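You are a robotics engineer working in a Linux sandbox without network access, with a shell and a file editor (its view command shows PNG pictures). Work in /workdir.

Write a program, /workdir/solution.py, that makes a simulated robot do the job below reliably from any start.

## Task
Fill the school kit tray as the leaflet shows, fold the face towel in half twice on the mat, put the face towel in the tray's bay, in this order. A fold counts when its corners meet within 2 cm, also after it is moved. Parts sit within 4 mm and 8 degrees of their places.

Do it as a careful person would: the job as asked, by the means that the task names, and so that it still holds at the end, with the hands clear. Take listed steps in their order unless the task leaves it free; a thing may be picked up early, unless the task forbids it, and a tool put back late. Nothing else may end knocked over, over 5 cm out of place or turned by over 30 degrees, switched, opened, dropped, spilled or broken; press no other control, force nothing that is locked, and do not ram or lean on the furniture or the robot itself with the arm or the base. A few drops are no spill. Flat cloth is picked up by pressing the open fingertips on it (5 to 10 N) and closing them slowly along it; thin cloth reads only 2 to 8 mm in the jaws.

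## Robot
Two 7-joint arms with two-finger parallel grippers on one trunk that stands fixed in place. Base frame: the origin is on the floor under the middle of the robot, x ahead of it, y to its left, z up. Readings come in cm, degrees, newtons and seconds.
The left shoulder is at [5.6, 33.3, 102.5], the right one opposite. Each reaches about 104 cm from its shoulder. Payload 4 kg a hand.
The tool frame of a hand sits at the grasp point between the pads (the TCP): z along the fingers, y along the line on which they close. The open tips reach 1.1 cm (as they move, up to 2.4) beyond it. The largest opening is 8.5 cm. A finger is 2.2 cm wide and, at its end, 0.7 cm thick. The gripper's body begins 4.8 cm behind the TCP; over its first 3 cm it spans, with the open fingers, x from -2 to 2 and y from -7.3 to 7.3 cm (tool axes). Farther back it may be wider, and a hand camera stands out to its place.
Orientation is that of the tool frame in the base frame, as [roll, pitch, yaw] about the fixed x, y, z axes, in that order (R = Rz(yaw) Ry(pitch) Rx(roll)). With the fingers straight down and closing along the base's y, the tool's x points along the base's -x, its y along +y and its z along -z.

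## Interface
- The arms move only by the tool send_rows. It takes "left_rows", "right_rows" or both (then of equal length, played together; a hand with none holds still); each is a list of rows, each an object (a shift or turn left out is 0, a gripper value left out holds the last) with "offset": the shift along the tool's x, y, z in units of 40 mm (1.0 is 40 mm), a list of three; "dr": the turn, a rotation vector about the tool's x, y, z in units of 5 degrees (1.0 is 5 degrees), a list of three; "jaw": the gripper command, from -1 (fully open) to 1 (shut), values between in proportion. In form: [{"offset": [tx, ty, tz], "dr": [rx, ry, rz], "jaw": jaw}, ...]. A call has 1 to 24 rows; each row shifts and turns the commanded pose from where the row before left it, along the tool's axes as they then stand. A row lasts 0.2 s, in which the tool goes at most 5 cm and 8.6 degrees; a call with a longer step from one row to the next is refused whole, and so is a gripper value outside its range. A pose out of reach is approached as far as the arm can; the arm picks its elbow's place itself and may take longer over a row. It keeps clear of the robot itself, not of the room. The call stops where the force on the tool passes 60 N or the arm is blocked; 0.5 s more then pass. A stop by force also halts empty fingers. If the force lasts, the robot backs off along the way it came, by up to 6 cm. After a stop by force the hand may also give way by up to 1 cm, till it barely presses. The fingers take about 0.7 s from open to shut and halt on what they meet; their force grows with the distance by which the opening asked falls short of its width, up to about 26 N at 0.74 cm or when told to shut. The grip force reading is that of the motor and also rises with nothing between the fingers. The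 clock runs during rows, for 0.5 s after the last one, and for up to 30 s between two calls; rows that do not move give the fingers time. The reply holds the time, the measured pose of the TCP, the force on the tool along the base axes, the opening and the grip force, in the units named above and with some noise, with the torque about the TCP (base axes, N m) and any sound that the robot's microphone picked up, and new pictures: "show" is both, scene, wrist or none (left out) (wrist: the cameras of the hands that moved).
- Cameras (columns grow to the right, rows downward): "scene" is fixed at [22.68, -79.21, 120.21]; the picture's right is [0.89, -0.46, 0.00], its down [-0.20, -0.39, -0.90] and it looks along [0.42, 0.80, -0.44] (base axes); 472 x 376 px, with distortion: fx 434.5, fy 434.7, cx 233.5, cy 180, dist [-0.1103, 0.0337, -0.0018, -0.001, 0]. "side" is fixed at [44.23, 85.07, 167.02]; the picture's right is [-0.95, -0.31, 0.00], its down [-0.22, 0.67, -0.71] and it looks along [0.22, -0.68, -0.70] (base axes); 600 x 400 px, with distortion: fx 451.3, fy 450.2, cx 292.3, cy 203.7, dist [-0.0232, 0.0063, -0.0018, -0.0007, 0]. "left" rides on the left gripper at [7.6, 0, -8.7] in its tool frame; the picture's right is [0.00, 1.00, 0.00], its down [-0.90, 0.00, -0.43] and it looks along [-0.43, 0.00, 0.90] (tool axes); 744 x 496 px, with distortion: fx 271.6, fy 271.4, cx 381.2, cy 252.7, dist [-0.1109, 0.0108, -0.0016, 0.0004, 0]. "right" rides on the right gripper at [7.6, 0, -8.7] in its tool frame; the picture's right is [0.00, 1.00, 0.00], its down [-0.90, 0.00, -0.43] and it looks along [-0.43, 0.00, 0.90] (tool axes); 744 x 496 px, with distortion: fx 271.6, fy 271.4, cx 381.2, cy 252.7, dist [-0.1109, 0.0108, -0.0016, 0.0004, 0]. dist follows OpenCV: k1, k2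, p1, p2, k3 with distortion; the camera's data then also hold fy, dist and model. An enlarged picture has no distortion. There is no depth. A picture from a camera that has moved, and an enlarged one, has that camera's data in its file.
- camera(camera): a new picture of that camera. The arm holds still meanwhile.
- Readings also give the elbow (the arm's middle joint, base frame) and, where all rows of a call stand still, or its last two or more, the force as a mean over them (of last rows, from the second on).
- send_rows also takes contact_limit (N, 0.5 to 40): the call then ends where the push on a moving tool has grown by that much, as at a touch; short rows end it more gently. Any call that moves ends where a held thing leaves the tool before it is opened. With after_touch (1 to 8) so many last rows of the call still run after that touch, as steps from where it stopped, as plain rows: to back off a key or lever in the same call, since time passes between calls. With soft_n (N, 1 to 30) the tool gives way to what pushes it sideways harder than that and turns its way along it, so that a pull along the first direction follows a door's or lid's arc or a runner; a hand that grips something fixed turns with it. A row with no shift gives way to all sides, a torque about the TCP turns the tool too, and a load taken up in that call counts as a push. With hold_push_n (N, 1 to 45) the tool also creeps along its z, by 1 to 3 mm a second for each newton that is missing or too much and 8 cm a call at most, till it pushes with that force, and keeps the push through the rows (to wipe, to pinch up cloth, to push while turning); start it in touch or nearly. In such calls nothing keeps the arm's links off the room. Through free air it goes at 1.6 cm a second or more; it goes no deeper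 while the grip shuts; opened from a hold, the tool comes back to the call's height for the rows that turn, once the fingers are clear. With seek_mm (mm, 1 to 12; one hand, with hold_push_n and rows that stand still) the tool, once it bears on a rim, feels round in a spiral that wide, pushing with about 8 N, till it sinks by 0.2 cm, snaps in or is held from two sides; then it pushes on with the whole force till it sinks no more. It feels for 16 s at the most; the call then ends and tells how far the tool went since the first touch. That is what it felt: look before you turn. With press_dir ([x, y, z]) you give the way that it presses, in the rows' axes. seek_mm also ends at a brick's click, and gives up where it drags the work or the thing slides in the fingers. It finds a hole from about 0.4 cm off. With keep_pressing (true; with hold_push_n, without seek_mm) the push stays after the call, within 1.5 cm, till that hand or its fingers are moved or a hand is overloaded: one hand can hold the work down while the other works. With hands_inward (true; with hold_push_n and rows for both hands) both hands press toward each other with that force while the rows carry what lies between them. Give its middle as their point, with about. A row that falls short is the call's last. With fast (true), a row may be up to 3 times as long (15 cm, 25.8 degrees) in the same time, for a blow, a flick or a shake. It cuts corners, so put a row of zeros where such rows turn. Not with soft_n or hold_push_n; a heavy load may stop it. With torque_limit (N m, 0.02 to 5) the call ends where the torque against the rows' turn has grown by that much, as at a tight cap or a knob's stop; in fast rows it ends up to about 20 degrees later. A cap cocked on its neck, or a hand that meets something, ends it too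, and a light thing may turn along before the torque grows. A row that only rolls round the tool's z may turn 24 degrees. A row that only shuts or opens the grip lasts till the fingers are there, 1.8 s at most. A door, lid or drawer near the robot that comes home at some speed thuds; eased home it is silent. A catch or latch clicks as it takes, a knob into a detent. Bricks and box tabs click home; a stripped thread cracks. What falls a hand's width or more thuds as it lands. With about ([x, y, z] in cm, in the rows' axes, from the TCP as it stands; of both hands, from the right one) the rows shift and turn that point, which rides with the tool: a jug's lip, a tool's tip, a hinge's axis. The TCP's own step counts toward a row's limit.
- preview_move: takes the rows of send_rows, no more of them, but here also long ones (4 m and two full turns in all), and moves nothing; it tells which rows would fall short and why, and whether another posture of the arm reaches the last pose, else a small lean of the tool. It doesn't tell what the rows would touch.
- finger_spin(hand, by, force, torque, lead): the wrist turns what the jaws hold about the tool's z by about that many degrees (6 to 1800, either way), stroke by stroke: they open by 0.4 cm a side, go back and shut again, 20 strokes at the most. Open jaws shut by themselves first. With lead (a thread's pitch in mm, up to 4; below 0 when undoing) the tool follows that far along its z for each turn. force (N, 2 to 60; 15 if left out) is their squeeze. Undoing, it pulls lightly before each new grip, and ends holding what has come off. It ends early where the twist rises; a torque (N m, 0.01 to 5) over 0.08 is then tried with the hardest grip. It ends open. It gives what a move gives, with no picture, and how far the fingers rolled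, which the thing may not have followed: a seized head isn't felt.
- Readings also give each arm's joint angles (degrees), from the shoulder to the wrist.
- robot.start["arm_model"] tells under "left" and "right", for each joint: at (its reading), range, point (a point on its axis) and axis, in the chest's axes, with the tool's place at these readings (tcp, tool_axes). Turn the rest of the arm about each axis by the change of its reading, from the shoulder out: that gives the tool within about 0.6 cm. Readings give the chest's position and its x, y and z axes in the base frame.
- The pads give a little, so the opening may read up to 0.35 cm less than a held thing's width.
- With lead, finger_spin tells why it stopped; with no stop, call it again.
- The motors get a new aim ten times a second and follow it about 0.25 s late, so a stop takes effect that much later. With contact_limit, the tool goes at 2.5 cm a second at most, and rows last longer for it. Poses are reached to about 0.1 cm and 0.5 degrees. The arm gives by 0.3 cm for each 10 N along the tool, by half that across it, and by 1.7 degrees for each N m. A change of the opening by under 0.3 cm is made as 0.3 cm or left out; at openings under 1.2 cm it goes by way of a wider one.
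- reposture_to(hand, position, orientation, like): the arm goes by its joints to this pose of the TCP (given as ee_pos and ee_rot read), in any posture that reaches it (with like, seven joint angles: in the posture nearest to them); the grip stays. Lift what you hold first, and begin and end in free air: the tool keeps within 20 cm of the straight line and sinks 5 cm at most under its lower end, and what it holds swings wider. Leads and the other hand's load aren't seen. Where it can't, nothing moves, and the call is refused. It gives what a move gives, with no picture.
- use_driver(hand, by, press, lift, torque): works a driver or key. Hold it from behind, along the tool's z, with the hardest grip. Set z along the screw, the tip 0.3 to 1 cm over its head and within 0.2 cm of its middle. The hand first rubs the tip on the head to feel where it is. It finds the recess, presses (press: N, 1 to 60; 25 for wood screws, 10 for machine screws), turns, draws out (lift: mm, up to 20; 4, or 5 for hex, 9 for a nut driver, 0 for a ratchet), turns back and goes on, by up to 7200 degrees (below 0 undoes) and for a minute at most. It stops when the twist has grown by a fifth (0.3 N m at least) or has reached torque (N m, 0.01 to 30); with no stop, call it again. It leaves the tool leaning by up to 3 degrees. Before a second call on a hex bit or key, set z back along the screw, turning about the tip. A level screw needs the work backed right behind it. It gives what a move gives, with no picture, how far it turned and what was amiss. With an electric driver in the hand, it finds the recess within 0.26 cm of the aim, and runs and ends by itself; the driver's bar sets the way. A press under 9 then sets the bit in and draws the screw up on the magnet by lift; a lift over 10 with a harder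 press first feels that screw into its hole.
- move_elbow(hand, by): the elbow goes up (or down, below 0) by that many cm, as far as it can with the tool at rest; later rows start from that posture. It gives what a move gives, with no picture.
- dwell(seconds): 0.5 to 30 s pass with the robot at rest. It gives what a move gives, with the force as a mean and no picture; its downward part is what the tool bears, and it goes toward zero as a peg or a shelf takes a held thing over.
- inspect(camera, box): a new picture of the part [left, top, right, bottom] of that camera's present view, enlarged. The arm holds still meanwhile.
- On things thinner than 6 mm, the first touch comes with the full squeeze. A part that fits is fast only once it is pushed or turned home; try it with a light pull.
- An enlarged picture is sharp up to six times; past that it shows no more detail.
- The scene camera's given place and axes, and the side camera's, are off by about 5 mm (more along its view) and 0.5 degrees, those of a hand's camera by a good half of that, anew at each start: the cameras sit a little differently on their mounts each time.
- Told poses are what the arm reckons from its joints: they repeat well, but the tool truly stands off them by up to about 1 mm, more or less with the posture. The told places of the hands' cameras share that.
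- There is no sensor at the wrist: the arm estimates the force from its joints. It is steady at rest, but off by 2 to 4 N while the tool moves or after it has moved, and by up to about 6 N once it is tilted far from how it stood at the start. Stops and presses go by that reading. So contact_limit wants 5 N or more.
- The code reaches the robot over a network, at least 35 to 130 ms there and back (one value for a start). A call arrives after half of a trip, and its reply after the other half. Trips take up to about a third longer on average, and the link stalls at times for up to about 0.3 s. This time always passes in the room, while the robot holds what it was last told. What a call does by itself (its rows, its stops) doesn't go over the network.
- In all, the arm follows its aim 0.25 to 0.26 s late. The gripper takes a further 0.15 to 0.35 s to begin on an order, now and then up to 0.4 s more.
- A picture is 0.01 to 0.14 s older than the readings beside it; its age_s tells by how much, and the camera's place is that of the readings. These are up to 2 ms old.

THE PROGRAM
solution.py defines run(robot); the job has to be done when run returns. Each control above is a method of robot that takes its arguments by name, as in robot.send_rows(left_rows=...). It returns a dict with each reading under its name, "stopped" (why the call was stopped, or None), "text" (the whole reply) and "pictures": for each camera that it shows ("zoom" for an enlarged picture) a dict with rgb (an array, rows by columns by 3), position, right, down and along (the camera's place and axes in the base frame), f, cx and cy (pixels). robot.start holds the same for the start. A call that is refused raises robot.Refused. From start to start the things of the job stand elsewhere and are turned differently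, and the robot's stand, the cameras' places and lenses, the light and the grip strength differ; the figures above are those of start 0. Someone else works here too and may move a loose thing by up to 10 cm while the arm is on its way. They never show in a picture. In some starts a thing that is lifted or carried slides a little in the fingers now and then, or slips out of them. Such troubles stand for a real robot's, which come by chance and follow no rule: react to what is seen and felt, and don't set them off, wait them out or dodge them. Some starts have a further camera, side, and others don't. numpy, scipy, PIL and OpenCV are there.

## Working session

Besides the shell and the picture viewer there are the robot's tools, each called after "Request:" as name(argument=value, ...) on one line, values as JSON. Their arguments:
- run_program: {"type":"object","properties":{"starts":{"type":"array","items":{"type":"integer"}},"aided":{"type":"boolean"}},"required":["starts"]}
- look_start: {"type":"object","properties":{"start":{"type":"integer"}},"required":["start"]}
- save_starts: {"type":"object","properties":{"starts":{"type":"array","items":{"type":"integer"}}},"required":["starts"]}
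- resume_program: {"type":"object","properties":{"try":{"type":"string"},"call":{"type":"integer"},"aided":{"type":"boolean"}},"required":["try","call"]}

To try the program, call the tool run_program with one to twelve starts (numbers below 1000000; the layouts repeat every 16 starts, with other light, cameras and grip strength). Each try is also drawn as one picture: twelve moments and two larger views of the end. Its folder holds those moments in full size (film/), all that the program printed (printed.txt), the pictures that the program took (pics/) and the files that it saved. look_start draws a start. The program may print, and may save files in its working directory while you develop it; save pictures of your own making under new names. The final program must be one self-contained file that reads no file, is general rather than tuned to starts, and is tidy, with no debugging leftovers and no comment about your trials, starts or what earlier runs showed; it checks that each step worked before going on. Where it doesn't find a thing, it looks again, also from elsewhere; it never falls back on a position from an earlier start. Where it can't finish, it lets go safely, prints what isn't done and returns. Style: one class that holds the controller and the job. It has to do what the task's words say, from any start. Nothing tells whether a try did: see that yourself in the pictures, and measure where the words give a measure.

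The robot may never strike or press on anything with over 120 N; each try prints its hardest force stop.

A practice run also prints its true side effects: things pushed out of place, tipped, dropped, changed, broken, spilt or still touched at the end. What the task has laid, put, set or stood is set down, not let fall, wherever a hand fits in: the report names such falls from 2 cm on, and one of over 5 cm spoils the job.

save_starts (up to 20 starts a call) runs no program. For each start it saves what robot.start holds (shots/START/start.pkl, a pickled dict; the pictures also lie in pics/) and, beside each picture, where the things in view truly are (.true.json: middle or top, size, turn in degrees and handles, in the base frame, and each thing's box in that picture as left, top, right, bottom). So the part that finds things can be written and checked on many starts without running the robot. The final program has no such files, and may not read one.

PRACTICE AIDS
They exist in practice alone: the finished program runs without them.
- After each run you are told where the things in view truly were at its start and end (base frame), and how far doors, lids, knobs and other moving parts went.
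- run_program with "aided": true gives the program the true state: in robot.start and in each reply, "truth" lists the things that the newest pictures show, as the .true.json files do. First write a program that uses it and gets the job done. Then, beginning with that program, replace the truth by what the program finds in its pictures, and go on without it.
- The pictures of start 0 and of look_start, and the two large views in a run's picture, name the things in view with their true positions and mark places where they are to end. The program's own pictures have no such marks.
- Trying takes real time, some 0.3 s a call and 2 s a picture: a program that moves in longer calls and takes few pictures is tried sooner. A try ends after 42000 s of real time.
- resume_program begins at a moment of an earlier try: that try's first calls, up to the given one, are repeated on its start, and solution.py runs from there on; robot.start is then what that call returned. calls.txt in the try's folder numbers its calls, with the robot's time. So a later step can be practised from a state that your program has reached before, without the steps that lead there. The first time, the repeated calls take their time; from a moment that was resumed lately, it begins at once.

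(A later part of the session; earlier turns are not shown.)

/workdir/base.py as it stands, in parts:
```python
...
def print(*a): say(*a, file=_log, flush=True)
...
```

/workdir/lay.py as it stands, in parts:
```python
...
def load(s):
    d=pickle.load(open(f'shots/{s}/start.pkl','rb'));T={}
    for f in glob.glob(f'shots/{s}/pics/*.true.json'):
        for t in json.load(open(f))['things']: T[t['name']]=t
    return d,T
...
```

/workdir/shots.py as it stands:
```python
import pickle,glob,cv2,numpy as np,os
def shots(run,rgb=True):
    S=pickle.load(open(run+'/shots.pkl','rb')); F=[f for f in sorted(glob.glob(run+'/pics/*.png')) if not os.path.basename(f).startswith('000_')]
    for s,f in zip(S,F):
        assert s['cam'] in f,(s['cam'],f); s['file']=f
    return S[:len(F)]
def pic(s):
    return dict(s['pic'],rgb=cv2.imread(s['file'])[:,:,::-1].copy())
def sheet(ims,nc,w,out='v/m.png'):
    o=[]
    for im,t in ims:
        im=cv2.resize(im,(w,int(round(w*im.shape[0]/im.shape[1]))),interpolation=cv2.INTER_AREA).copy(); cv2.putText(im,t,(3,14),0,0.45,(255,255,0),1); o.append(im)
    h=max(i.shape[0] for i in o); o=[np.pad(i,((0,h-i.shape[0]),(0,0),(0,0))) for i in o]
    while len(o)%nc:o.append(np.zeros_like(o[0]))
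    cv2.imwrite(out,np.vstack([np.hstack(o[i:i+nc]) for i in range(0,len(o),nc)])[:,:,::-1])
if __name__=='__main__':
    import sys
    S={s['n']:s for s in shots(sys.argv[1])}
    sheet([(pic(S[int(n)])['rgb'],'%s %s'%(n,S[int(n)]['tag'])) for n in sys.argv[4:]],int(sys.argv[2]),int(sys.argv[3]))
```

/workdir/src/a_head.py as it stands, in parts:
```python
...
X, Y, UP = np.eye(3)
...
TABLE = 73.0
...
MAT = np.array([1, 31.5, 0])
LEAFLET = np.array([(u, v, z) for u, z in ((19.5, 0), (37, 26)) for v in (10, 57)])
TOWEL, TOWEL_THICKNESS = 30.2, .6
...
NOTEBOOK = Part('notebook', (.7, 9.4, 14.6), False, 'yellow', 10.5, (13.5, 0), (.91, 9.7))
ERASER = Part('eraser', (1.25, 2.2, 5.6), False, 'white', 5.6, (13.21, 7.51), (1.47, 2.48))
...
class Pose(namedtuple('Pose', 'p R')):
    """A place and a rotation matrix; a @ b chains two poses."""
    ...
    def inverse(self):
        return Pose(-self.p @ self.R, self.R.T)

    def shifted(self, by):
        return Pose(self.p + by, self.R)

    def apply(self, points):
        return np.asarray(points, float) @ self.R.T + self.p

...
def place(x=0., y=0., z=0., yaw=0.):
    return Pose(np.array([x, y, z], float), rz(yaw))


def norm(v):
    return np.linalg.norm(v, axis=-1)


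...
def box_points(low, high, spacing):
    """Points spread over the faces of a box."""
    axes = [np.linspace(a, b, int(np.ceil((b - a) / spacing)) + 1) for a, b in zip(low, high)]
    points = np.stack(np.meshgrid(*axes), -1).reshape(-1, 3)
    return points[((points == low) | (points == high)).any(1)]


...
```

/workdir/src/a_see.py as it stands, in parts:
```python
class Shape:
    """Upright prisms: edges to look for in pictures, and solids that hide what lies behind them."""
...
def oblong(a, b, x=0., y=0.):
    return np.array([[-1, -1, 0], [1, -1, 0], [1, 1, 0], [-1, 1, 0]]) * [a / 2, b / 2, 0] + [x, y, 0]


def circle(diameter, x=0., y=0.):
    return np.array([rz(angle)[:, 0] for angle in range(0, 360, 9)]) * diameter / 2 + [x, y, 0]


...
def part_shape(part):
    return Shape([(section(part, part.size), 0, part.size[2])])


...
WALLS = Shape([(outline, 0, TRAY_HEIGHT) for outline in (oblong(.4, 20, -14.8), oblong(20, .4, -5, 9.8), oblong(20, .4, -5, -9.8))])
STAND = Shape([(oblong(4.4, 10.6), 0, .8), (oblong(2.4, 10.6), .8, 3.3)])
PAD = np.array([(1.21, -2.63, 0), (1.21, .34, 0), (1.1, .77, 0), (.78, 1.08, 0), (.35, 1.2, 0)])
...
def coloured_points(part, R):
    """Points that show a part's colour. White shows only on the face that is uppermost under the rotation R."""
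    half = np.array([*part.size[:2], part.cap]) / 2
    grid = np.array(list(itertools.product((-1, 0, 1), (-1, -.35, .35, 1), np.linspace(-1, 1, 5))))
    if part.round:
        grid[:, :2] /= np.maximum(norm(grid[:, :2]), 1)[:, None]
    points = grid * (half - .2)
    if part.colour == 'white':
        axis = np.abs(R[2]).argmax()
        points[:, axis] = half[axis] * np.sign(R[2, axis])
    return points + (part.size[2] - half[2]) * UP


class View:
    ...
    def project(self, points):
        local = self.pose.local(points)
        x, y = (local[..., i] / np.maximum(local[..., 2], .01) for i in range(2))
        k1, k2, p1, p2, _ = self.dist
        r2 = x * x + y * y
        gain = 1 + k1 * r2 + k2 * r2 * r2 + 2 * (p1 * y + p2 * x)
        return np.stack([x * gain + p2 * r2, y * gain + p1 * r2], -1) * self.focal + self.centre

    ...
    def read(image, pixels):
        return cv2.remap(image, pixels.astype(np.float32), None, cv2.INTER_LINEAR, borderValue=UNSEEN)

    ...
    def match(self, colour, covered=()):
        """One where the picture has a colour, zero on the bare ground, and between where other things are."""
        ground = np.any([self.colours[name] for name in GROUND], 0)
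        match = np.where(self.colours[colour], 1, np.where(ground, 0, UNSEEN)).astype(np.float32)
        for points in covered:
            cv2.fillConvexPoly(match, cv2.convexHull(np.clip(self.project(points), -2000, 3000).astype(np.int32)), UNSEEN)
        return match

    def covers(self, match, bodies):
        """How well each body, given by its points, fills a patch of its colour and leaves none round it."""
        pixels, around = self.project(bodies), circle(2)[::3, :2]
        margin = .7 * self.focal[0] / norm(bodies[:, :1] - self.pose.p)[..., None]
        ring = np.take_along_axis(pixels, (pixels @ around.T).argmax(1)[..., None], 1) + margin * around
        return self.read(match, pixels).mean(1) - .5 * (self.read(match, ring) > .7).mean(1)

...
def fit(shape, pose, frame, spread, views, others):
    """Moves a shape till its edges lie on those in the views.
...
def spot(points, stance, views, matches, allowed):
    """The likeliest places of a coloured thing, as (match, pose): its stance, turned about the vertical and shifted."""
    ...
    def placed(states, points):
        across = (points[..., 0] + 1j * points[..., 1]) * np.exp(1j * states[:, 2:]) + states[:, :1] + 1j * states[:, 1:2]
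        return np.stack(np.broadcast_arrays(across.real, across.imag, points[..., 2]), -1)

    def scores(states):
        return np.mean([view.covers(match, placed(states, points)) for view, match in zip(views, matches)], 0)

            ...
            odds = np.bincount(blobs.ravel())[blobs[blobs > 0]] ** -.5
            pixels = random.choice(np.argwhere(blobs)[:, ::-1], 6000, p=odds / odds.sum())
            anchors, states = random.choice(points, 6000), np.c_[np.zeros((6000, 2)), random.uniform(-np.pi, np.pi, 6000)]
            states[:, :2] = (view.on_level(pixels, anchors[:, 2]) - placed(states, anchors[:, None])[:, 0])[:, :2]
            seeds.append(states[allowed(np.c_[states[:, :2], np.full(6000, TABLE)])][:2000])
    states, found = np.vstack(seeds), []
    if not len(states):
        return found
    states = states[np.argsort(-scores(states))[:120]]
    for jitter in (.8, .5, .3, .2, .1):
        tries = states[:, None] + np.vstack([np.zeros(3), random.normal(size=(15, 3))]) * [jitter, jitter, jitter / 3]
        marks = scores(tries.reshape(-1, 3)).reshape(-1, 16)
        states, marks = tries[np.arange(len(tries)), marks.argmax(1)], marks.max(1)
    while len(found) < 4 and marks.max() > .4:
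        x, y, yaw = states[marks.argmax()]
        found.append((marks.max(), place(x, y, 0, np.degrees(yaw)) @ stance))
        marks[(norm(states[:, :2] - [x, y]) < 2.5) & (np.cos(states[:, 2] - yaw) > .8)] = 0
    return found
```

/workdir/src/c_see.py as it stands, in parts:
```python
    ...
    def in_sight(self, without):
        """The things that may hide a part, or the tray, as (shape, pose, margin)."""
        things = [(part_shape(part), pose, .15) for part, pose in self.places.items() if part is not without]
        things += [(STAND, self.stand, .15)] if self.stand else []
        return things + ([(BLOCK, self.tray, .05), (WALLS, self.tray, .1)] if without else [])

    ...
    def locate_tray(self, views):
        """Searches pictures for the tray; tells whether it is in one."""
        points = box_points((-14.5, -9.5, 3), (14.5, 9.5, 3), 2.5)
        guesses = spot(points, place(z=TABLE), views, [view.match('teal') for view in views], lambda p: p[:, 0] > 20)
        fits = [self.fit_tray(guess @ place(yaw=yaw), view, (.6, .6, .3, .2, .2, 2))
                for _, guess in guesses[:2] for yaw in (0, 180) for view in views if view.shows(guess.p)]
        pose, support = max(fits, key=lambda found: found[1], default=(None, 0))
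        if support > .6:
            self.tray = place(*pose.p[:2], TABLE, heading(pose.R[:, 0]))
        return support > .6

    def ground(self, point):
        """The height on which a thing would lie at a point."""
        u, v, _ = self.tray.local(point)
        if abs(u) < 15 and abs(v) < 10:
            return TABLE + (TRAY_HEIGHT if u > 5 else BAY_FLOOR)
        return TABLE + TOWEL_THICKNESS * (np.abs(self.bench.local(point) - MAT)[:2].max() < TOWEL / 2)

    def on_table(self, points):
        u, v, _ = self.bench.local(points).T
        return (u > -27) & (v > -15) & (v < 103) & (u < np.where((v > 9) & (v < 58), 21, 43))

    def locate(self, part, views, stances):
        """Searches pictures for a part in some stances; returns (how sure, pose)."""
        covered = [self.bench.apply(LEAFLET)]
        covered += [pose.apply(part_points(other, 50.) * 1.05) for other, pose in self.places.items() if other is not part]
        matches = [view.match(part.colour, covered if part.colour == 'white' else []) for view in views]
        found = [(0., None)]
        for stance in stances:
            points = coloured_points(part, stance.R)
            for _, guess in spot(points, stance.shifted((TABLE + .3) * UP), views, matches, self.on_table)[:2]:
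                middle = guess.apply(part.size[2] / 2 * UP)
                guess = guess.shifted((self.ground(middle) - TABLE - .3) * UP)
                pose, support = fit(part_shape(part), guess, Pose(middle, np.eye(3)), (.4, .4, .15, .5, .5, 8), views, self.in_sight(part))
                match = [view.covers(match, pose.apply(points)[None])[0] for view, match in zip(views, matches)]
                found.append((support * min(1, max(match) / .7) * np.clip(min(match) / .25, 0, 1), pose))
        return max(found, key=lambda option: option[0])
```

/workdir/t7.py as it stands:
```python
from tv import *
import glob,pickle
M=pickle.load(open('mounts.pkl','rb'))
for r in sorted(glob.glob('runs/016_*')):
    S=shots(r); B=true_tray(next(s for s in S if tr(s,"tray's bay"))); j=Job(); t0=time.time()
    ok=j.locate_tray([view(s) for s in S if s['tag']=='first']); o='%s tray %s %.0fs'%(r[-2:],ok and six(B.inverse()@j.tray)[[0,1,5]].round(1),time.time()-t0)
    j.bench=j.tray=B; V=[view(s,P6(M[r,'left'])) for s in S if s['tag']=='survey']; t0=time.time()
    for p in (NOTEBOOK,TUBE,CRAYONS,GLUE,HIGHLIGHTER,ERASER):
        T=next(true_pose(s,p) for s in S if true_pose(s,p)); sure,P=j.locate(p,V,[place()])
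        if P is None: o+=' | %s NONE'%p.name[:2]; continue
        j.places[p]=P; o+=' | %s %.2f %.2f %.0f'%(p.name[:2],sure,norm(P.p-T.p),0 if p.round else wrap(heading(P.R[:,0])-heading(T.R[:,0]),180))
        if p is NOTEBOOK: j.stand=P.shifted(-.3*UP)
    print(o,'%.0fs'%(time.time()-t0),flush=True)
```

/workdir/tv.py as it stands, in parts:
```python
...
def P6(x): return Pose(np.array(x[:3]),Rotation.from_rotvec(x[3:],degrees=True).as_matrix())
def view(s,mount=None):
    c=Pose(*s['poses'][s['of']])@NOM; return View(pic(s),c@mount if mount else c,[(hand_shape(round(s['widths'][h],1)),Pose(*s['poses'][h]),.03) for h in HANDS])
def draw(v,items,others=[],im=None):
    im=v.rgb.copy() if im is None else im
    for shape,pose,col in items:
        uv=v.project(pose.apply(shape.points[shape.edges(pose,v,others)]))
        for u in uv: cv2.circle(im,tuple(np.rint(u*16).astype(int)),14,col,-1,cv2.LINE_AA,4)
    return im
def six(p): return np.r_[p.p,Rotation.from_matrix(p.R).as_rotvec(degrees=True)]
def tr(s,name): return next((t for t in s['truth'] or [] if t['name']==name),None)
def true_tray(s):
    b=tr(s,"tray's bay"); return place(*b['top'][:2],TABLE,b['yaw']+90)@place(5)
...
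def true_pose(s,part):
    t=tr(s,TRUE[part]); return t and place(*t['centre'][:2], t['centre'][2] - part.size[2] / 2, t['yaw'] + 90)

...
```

View /workdir/v/m.png

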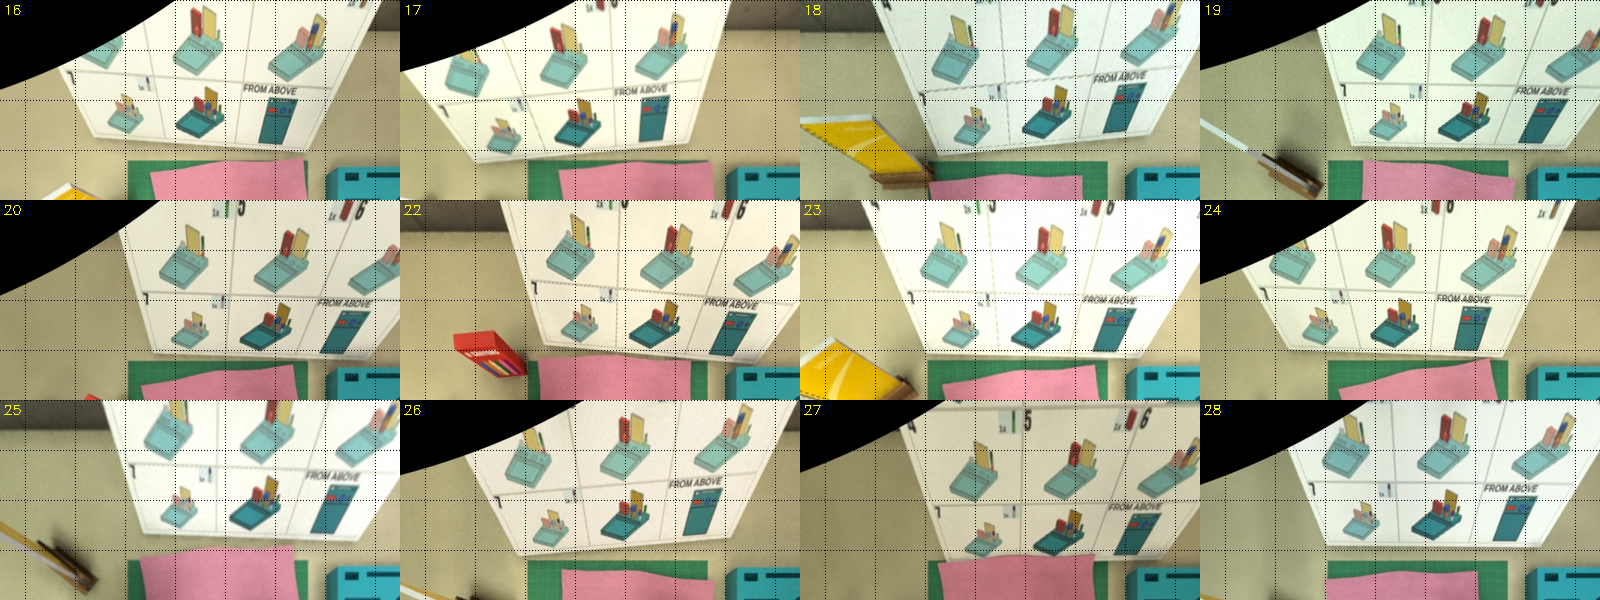

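```bash
cd /workdir; python - <<'E'
s=open('/workdir/src/a_head.py').read()
s=s.replace("((19.5, 0), (37, 26)) for v in (10, 57)","((17.5, 0), (24, 0), (32, 25.5), (38, 25.5)) for v in (1, 61)")
open('/workdir/src/a_head.py','w').write(s)
s=open('/workdir/src/a_see.py').read()
s=s.replace("[jitter, jitter, jitter / 3]","[jitter, jitter, 2 * jitter / norm(points[:, :2]).max()]").replace("for jitter in (.8, .5, .3, .2, .1):","for jitter in (1, .7, .5, .3, .2, .1):").replace("np.argsort(-scores(states))[:120]","np.argsort(-scores(states))[:80]")
s=s.replace("STAND = Shape([(oblong(4.4, 10.6), 0, .8), (oblong(2.4, 10.6), .8, 3.3)])","STAND = Shape([(oblong(4.4, 10.6), -.3, .5), (oblong(2.4, 10.6), .5, 3)])")
open('/workdir/src/a_see.py','w').write(s)
s=open('/workdir/src/c_see.py').read()
s=s.replace("box_points((-14.5, -9.5, 3), (14.5, 9.5, 3), 2.5)","box_points((-14.8, -9.8, .2), (14.8, 9.8, 3.3), 5.)")
s=s.replace('''                guess = guess.shifted((self.ground(middle) - TABLE - .3) * UP)
                pose, support = fit(part_shape(part), guess, Pose(middle, np.eye(3)), (.4, .4, .15, .5, .5, 8), views, self.in_sight(part))
''','''                in_stand = part is NOTEBOOK and stance.R[2, 2] > .9
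                guess = guess.shifted(0 if in_stand else (self.ground(middle) - TABLE - .3) * UP)
                others = self.in_sight(part) + [(STAND, guess, .3)] * int(in_stand)
                pose, support = fit(part_shape(part), guess, Pose(middle, np.eye(3)), (.5, .5, .15, .5, .5, 10), views, others)
''')
s=s.replace("u < np.where((v > 9) & (v < 58), 21, 43)","u < np.where((v > 1) & (v < 61), 19, 43)")
open('/workdir/src/c_see.py','w').write(s)
E
sed -i 's/j.stand=P.shifted(-.3\*UP)/j.stand=P/; s/norm(P.p-T.p)/norm((P.p-T.p)[:2])/' t7.py; python t7.py
```

```text
16 tray [ 0.3 -0.3 -0.2] 5s | no 0.76 0.16 0 | pe 0.92 0.07 0 | cr 0.91 0.15 -1 | gl 0.70 0.05 0 | hi 0.81 0.08 0 | er 0.58 0.04 -1 6s
17 tray [ 0.1 -0.   0.5] 3s | no 0.52 0.81 14 | pe 0.92 0.09 0 | cr 0.94 0.10 0 | gl 0.74 0.10 0 | hi 0.89 0.11 0 | er 0.66 0.18 2 5s
18 tray [ 0.4 -0.2 -0.3] 2s | no 0.71 0.16 5 | pe 0.90 0.03 0 | cr 0.90 0.04 1 | gl 0.61 0.05 0 | hi 0.91 0.08 0 | er 0.67 0.02 -3 3s
19 tray [-0.2 -0.   1. ] 2s | no 0.24 2.34 -77 | pe 0.82 0.05 0 | cr 0.88 0.15 -0 | gl 0.75 0.08 0 | hi 0.94 0.07 0 | er 0.61 0.09 1 3s
20 tray [0.1 0.1 0.7] 2s | no 0.73 0.21 -1 | pe 0.93 0.22 0 | cr 0.87 0.35 -0 | gl 0.68 0.21 0 | hi 0.90 0.34 0 | er 0.64 0.23 -0 3s
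22 tray [ 0.2  0.4 -0.5] 2s | no 0.86 0.13 0 | pe 0.92 0.06 0 | cr 0.89 0.21 -0 | gl 0.66 0.11 0 | hi 0.93 0.16 0 | er 0.74 0.09 4 4s
23 tray [ 0.6 -0.1  0.2] 3s | no 0.72 0.12 1 | pe 0.96 0.08 0 | cr 0.85 0.12 1 | gl 0.63 0.13 0 | hi 0.93 0.08 0 | er 0.17 0.60 -30 3s
24 tray [ 0.4 -0.3  0.6] 2s | no 0.83 0.10 2 | pe 0.98 0.07 0 | cr 0.82 0.09 -0 | gl 0.72 0.04 0 | hi 0.92 0.11 0 | er 0.64 0.06 -4 3s
25 tray [ 0.   0.6 -0.3] 3s | no 0.84 0.03 -2 | pe 0.96 0.12 0 | cr 0.88 0.05 0 | gl 0.85 0.08 0 | hi 0.89 0.07 0 | er 0.70 0.02 -1 3s
26 tray [0.2 0.2 0.3] 2s | no 0.54 0.83 2 | pe 0.93 0.08 0 | cr 0.86 0.10 0 | gl 0.74 0.11 0 | hi 0.90 0.15 0 | er 0.68 0.13 1 3s
27 tray [-0.7 -0.3  0. ] 2s | no 0.88 0.19 1 | pe 0.95 0.05 0 | cr 0.90 0.11 0 | gl 0.73 0.03 0 | hi 0.92 0.03 0 | er 0.64 0.04 1 3s
28 tray [ 0.2 -0.2  0.1] 2s | no 0.62 0.07 0 | pe 0.97 0.03 0 | cr 0.89 0.04 0 | gl 0.66 0.05 0 | hi 0.91 0.04 0 | er 0.63 0.08 -2 3s
```

```bash
cd /workdir; cat > t8.py <<'E'
from tv import *
import glob,pickle
M=pickle.load(open('mounts.pkl','rb')); ims=[]
for k,p in ((26,NOTEBOOK),(19,NOTEBOOK),(17,NOTEBOOK),(23,ERASER)):
    r='runs/016_start%d'%k; S=shots(r); j=Job(); j.bench=j.tray=true_tray(next(s for s in S if tr(s,"tray's bay")))
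    V=[view(s,P6(M[r,'left'])) for s in S if s['tag']=='survey']; T=next(true_pose(s,p) for s in S if true_pose(s,p))
    m=[v.match(p.colour,[j.bench.apply(LEAFLET)] if p is ERASER else []) for v in V]; pts=coloured_points(p,np.eye(3))
    G=spot(pts,place(z=73.3),V,m,j.on_table); print(k,[(round(float(a),2),six(T.inverse()@g)[[0,1,5]]) for a,g in G],'true',[v.covers(a,T.apply(pts)[None]) for v,a in zip(V,m)])
    P,sup=fit(part_shape(p),T,T@place(z=p.size[2]/2),(.2,.2,.15,.5,.5,3),V,[(STAND,T,.3)]*(p is NOTEBOOK)); print('   ',six(T.inverse()@P),sup)
    for v,a in zip(V,m):
        c=v.project(T.apply([0,0,p.size[2]/2])).astype(int); h=75 if p is NOTEBOOK else 30
        im=v.rgb.copy()
        for u in v.project(T.apply(pts)): cv2.circle(im,tuple(u.astype(int)),0,(255,0,0),-1)
        d=np.pad(draw(v,[(part_shape(p),P,(0,0,255))],im=im),((h,h),(h,h),(0,0)))[c[1]:c[1]+2*h,c[0]:c[0]+2*h]
        ims+=[(d,str(k))]
sheet(ims,4,400)
E
python t8.py
```

```text
26 [(0.81, array([-0.86,  0.13, 11.79])), (0.81, array([  -0.83,    0.12, -167.83])), (0.8, array([   0.64,   -0.55, -120.46])), (0.8, array([ 0.77, -0.45, 60.12]))] true [array([0.6]), array([0.62])]
    [-0.02  0.01 -0.03 -0.08 -0.04 -0.71] 0.6455696202531646
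19 [(0.81, array([  0.53,  -1.55, 114.52])), (0.81, array([ 0.26, -0.6 , 76.12])), (0.81, array([  1.05,  -1.09, -54.81])), (0.81, array([   0.2 ,   -0.63, -104.97]))] true [array([0.61]), array([0.63])]
    [ 0.04  0.09  0.01 -0.04  0.01 -1.42] 0.5609756097560976
17 [(0.83, array([-0.12, -0.63, 27.36])), (0.83, array([  -0.14,   -0.63, -152.79])), (0.75, array([  0.3 ,   0.34, -10.35])), (0.72, array([  -1.28,    1.96, -155.11]))] true [array([0.67]), array([0.58])]
    [ 0.07  0.08 -0.02 -0.02 -0.04  0.59] 0.6827586206896552
23 [(0.94, array([ -0.54,   0.13, 151.1 ])), (0.93, array([ -0.55,   0.1 , -29.43])), (0.89, array([  -0.33,   -0.02, -171.7 ])), (0.85, array([-0.79, -0.01, 57.21]))] true [array([0.96]), array([0.92])]
    [-0.07  0.04 -0.01 -0.05 -0.04  0.01] 0.6096491228070176
```

View /workdir/v/m.png

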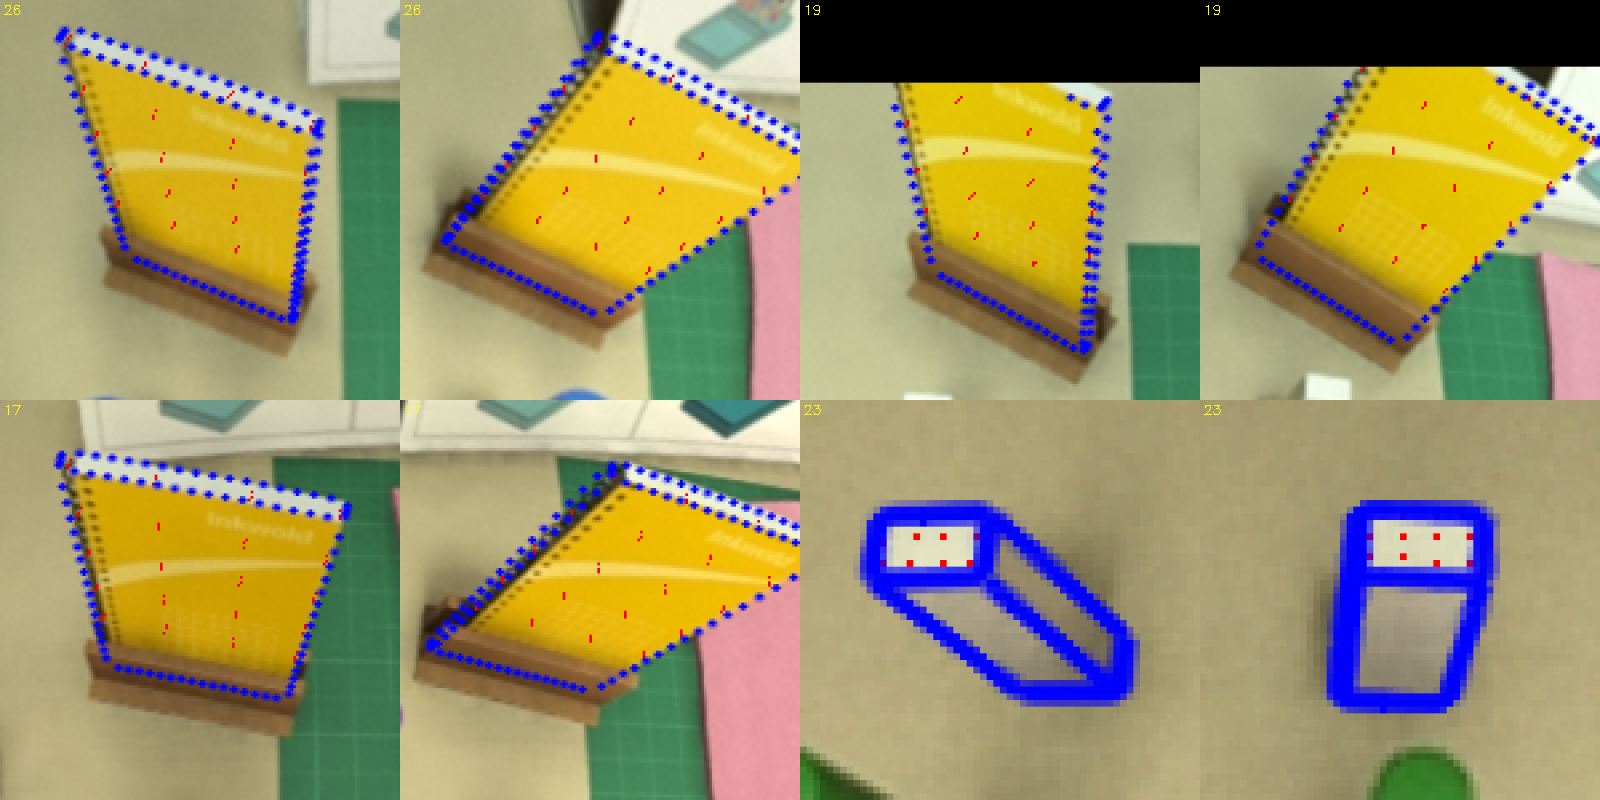

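```bash
cd /workdir; python - <<'E'
s=open('/workdir/src/a_see.py').read()
s=s.replace("points = grid * (half - .2)","points = grid * (.82 * half - .05)")
s=s.replace("margin = .7 * self.focal[0] / norm(bodies[:, :1] - self.pose.p)[..., None]","margin = (.5 + .05 * norm(np.ptp(bodies[0], axis=0))) * self.focal[0] / norm(bodies[:, :1] - self.pose.p)[..., None]")
s=s.replace("marks[(norm(states[:, :2] - [x, y]) < 2.5) & (np.cos(states[:, 2] - yaw) > .8)] = 0","marks[(norm(middles - middles[marks.argmax()]) < 1.5) & (np.abs(np.cos(states[:, 2] - yaw)) > .9)] = 0")
s=s.replace("    while len(found) < 4 and","    middles = placed(states, points).mean(1)\n    while len(found) < 4 and")
s=s.replace("np.argsort(-scores(states))[:80]","np.argsort(-scores(states))[:100]")
open('/workdir/src/a_see.py','w').write(s)
s=open('/workdir/src/c_see.py').read()
s=s.replace("self.on_table)[:2]:","self.on_table):")
open('/workdir/src/c_see.py','w').write(s)
E
python t7.py
```

```text
16 tray [ 0.3 -0.4  0.3] 2s | no 0.86 0.07 0 | pe 0.92 0.07 0 | cr 0.91 0.15 -1 | gl 0.69 0.05 0 | hi 0.82 0.08 0 | er 0.58 0.04 -1 4s
17 tray [ 0.2 -0.   0.1] 3s | no 0.68 0.14 1 | pe 0.94 0.09 0 | cr 0.94 0.10 0 | gl 0.74 0.10 0 | hi 0.88 0.12 0 | er 0.67 0.15 0 4s
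18 tray [ 0.3 -0.2 -0.3] 2s | no 0.70 0.07 4 | pe 0.90 0.04 0 | cr 0.90 0.03 1 | gl 0.61 0.05 0 | hi 0.92 0.08 0 | er 0.66 0.02 -3 3s
19 tray [-0.1  0.1  0.2] 1s | no 0.48 0.94 12 | pe 0.81 0.06 0 | cr 0.90 0.16 -0 | gl 0.76 0.08 0 | hi 0.92 0.09 0 | er 0.61 0.08 -0 3s
20 tray [0.2 0.2 0.1] 2s | no 0.80 0.24 -1 | pe 0.93 0.22 0 | cr 0.87 0.36 -0 | gl 0.68 0.21 0 | hi 0.90 0.34 0 | er 0.64 0.23 -2 3s
22 tray [ 0.7 -0.4 -0.8] 2s | no 0.76 0.56 0 | pe 0.92 0.06 0 | cr 0.35 1.01 15 | gl 0.66 0.11 0 | hi 0.91 0.16 0 | er 0.75 0.08 -3 4s
23 tray [ 0.6 -0.1  0.2] 2s | no 0.79 0.14 1 | pe 0.96 0.08 0 | cr 0.85 0.12 1 | gl 0.65 0.12 0 | hi 0.92 0.08 0 | er 0.61 0.11 -0 4s
24 tray [ 0.4 -0.2  0.3] 2s | no 0.82 0.06 2 | pe 0.98 0.07 0 | cr 0.82 0.09 -0 | gl 0.72 0.04 0 | hi 0.92 0.11 0 | er 0.65 0.06 -4 3s
25 tray [ 0.   0.6 -0.3] 2s | no 0.91 0.02 -2 | pe 0.96 0.12 0 | cr 0.88 0.05 0 | gl 0.83 0.08 0 | hi 0.90 0.07 0 | er 0.70 0.02 0 3s
26 tray [0.2 0.2 0.1] 4s | no 0.64 0.09 -1 | pe 0.94 0.08 0 | cr 0.86 0.10 0 | gl 0.74 0.11 0 | hi 0.91 0.15 0 | er 0.69 0.13 -0 3s
27 tray [-0.7 -0.3  0. ] 2s | no 0.86 0.16 1 | pe 0.96 0.05 0 | cr 0.90 0.09 0 | gl 0.73 0.03 0 | hi 0.92 0.03 0 | er 0.64 0.04 0 3s
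28 tray [ 0.2 -0.2 -0.1] 1s | no 0.67 0.05 -1 | pe 0.97 0.03 0 | cr 0.90 0.05 -0 | gl 0.66 0.05 0 | hi 0.92 0.04 0 | er 0.63 0.07 1 3s
```

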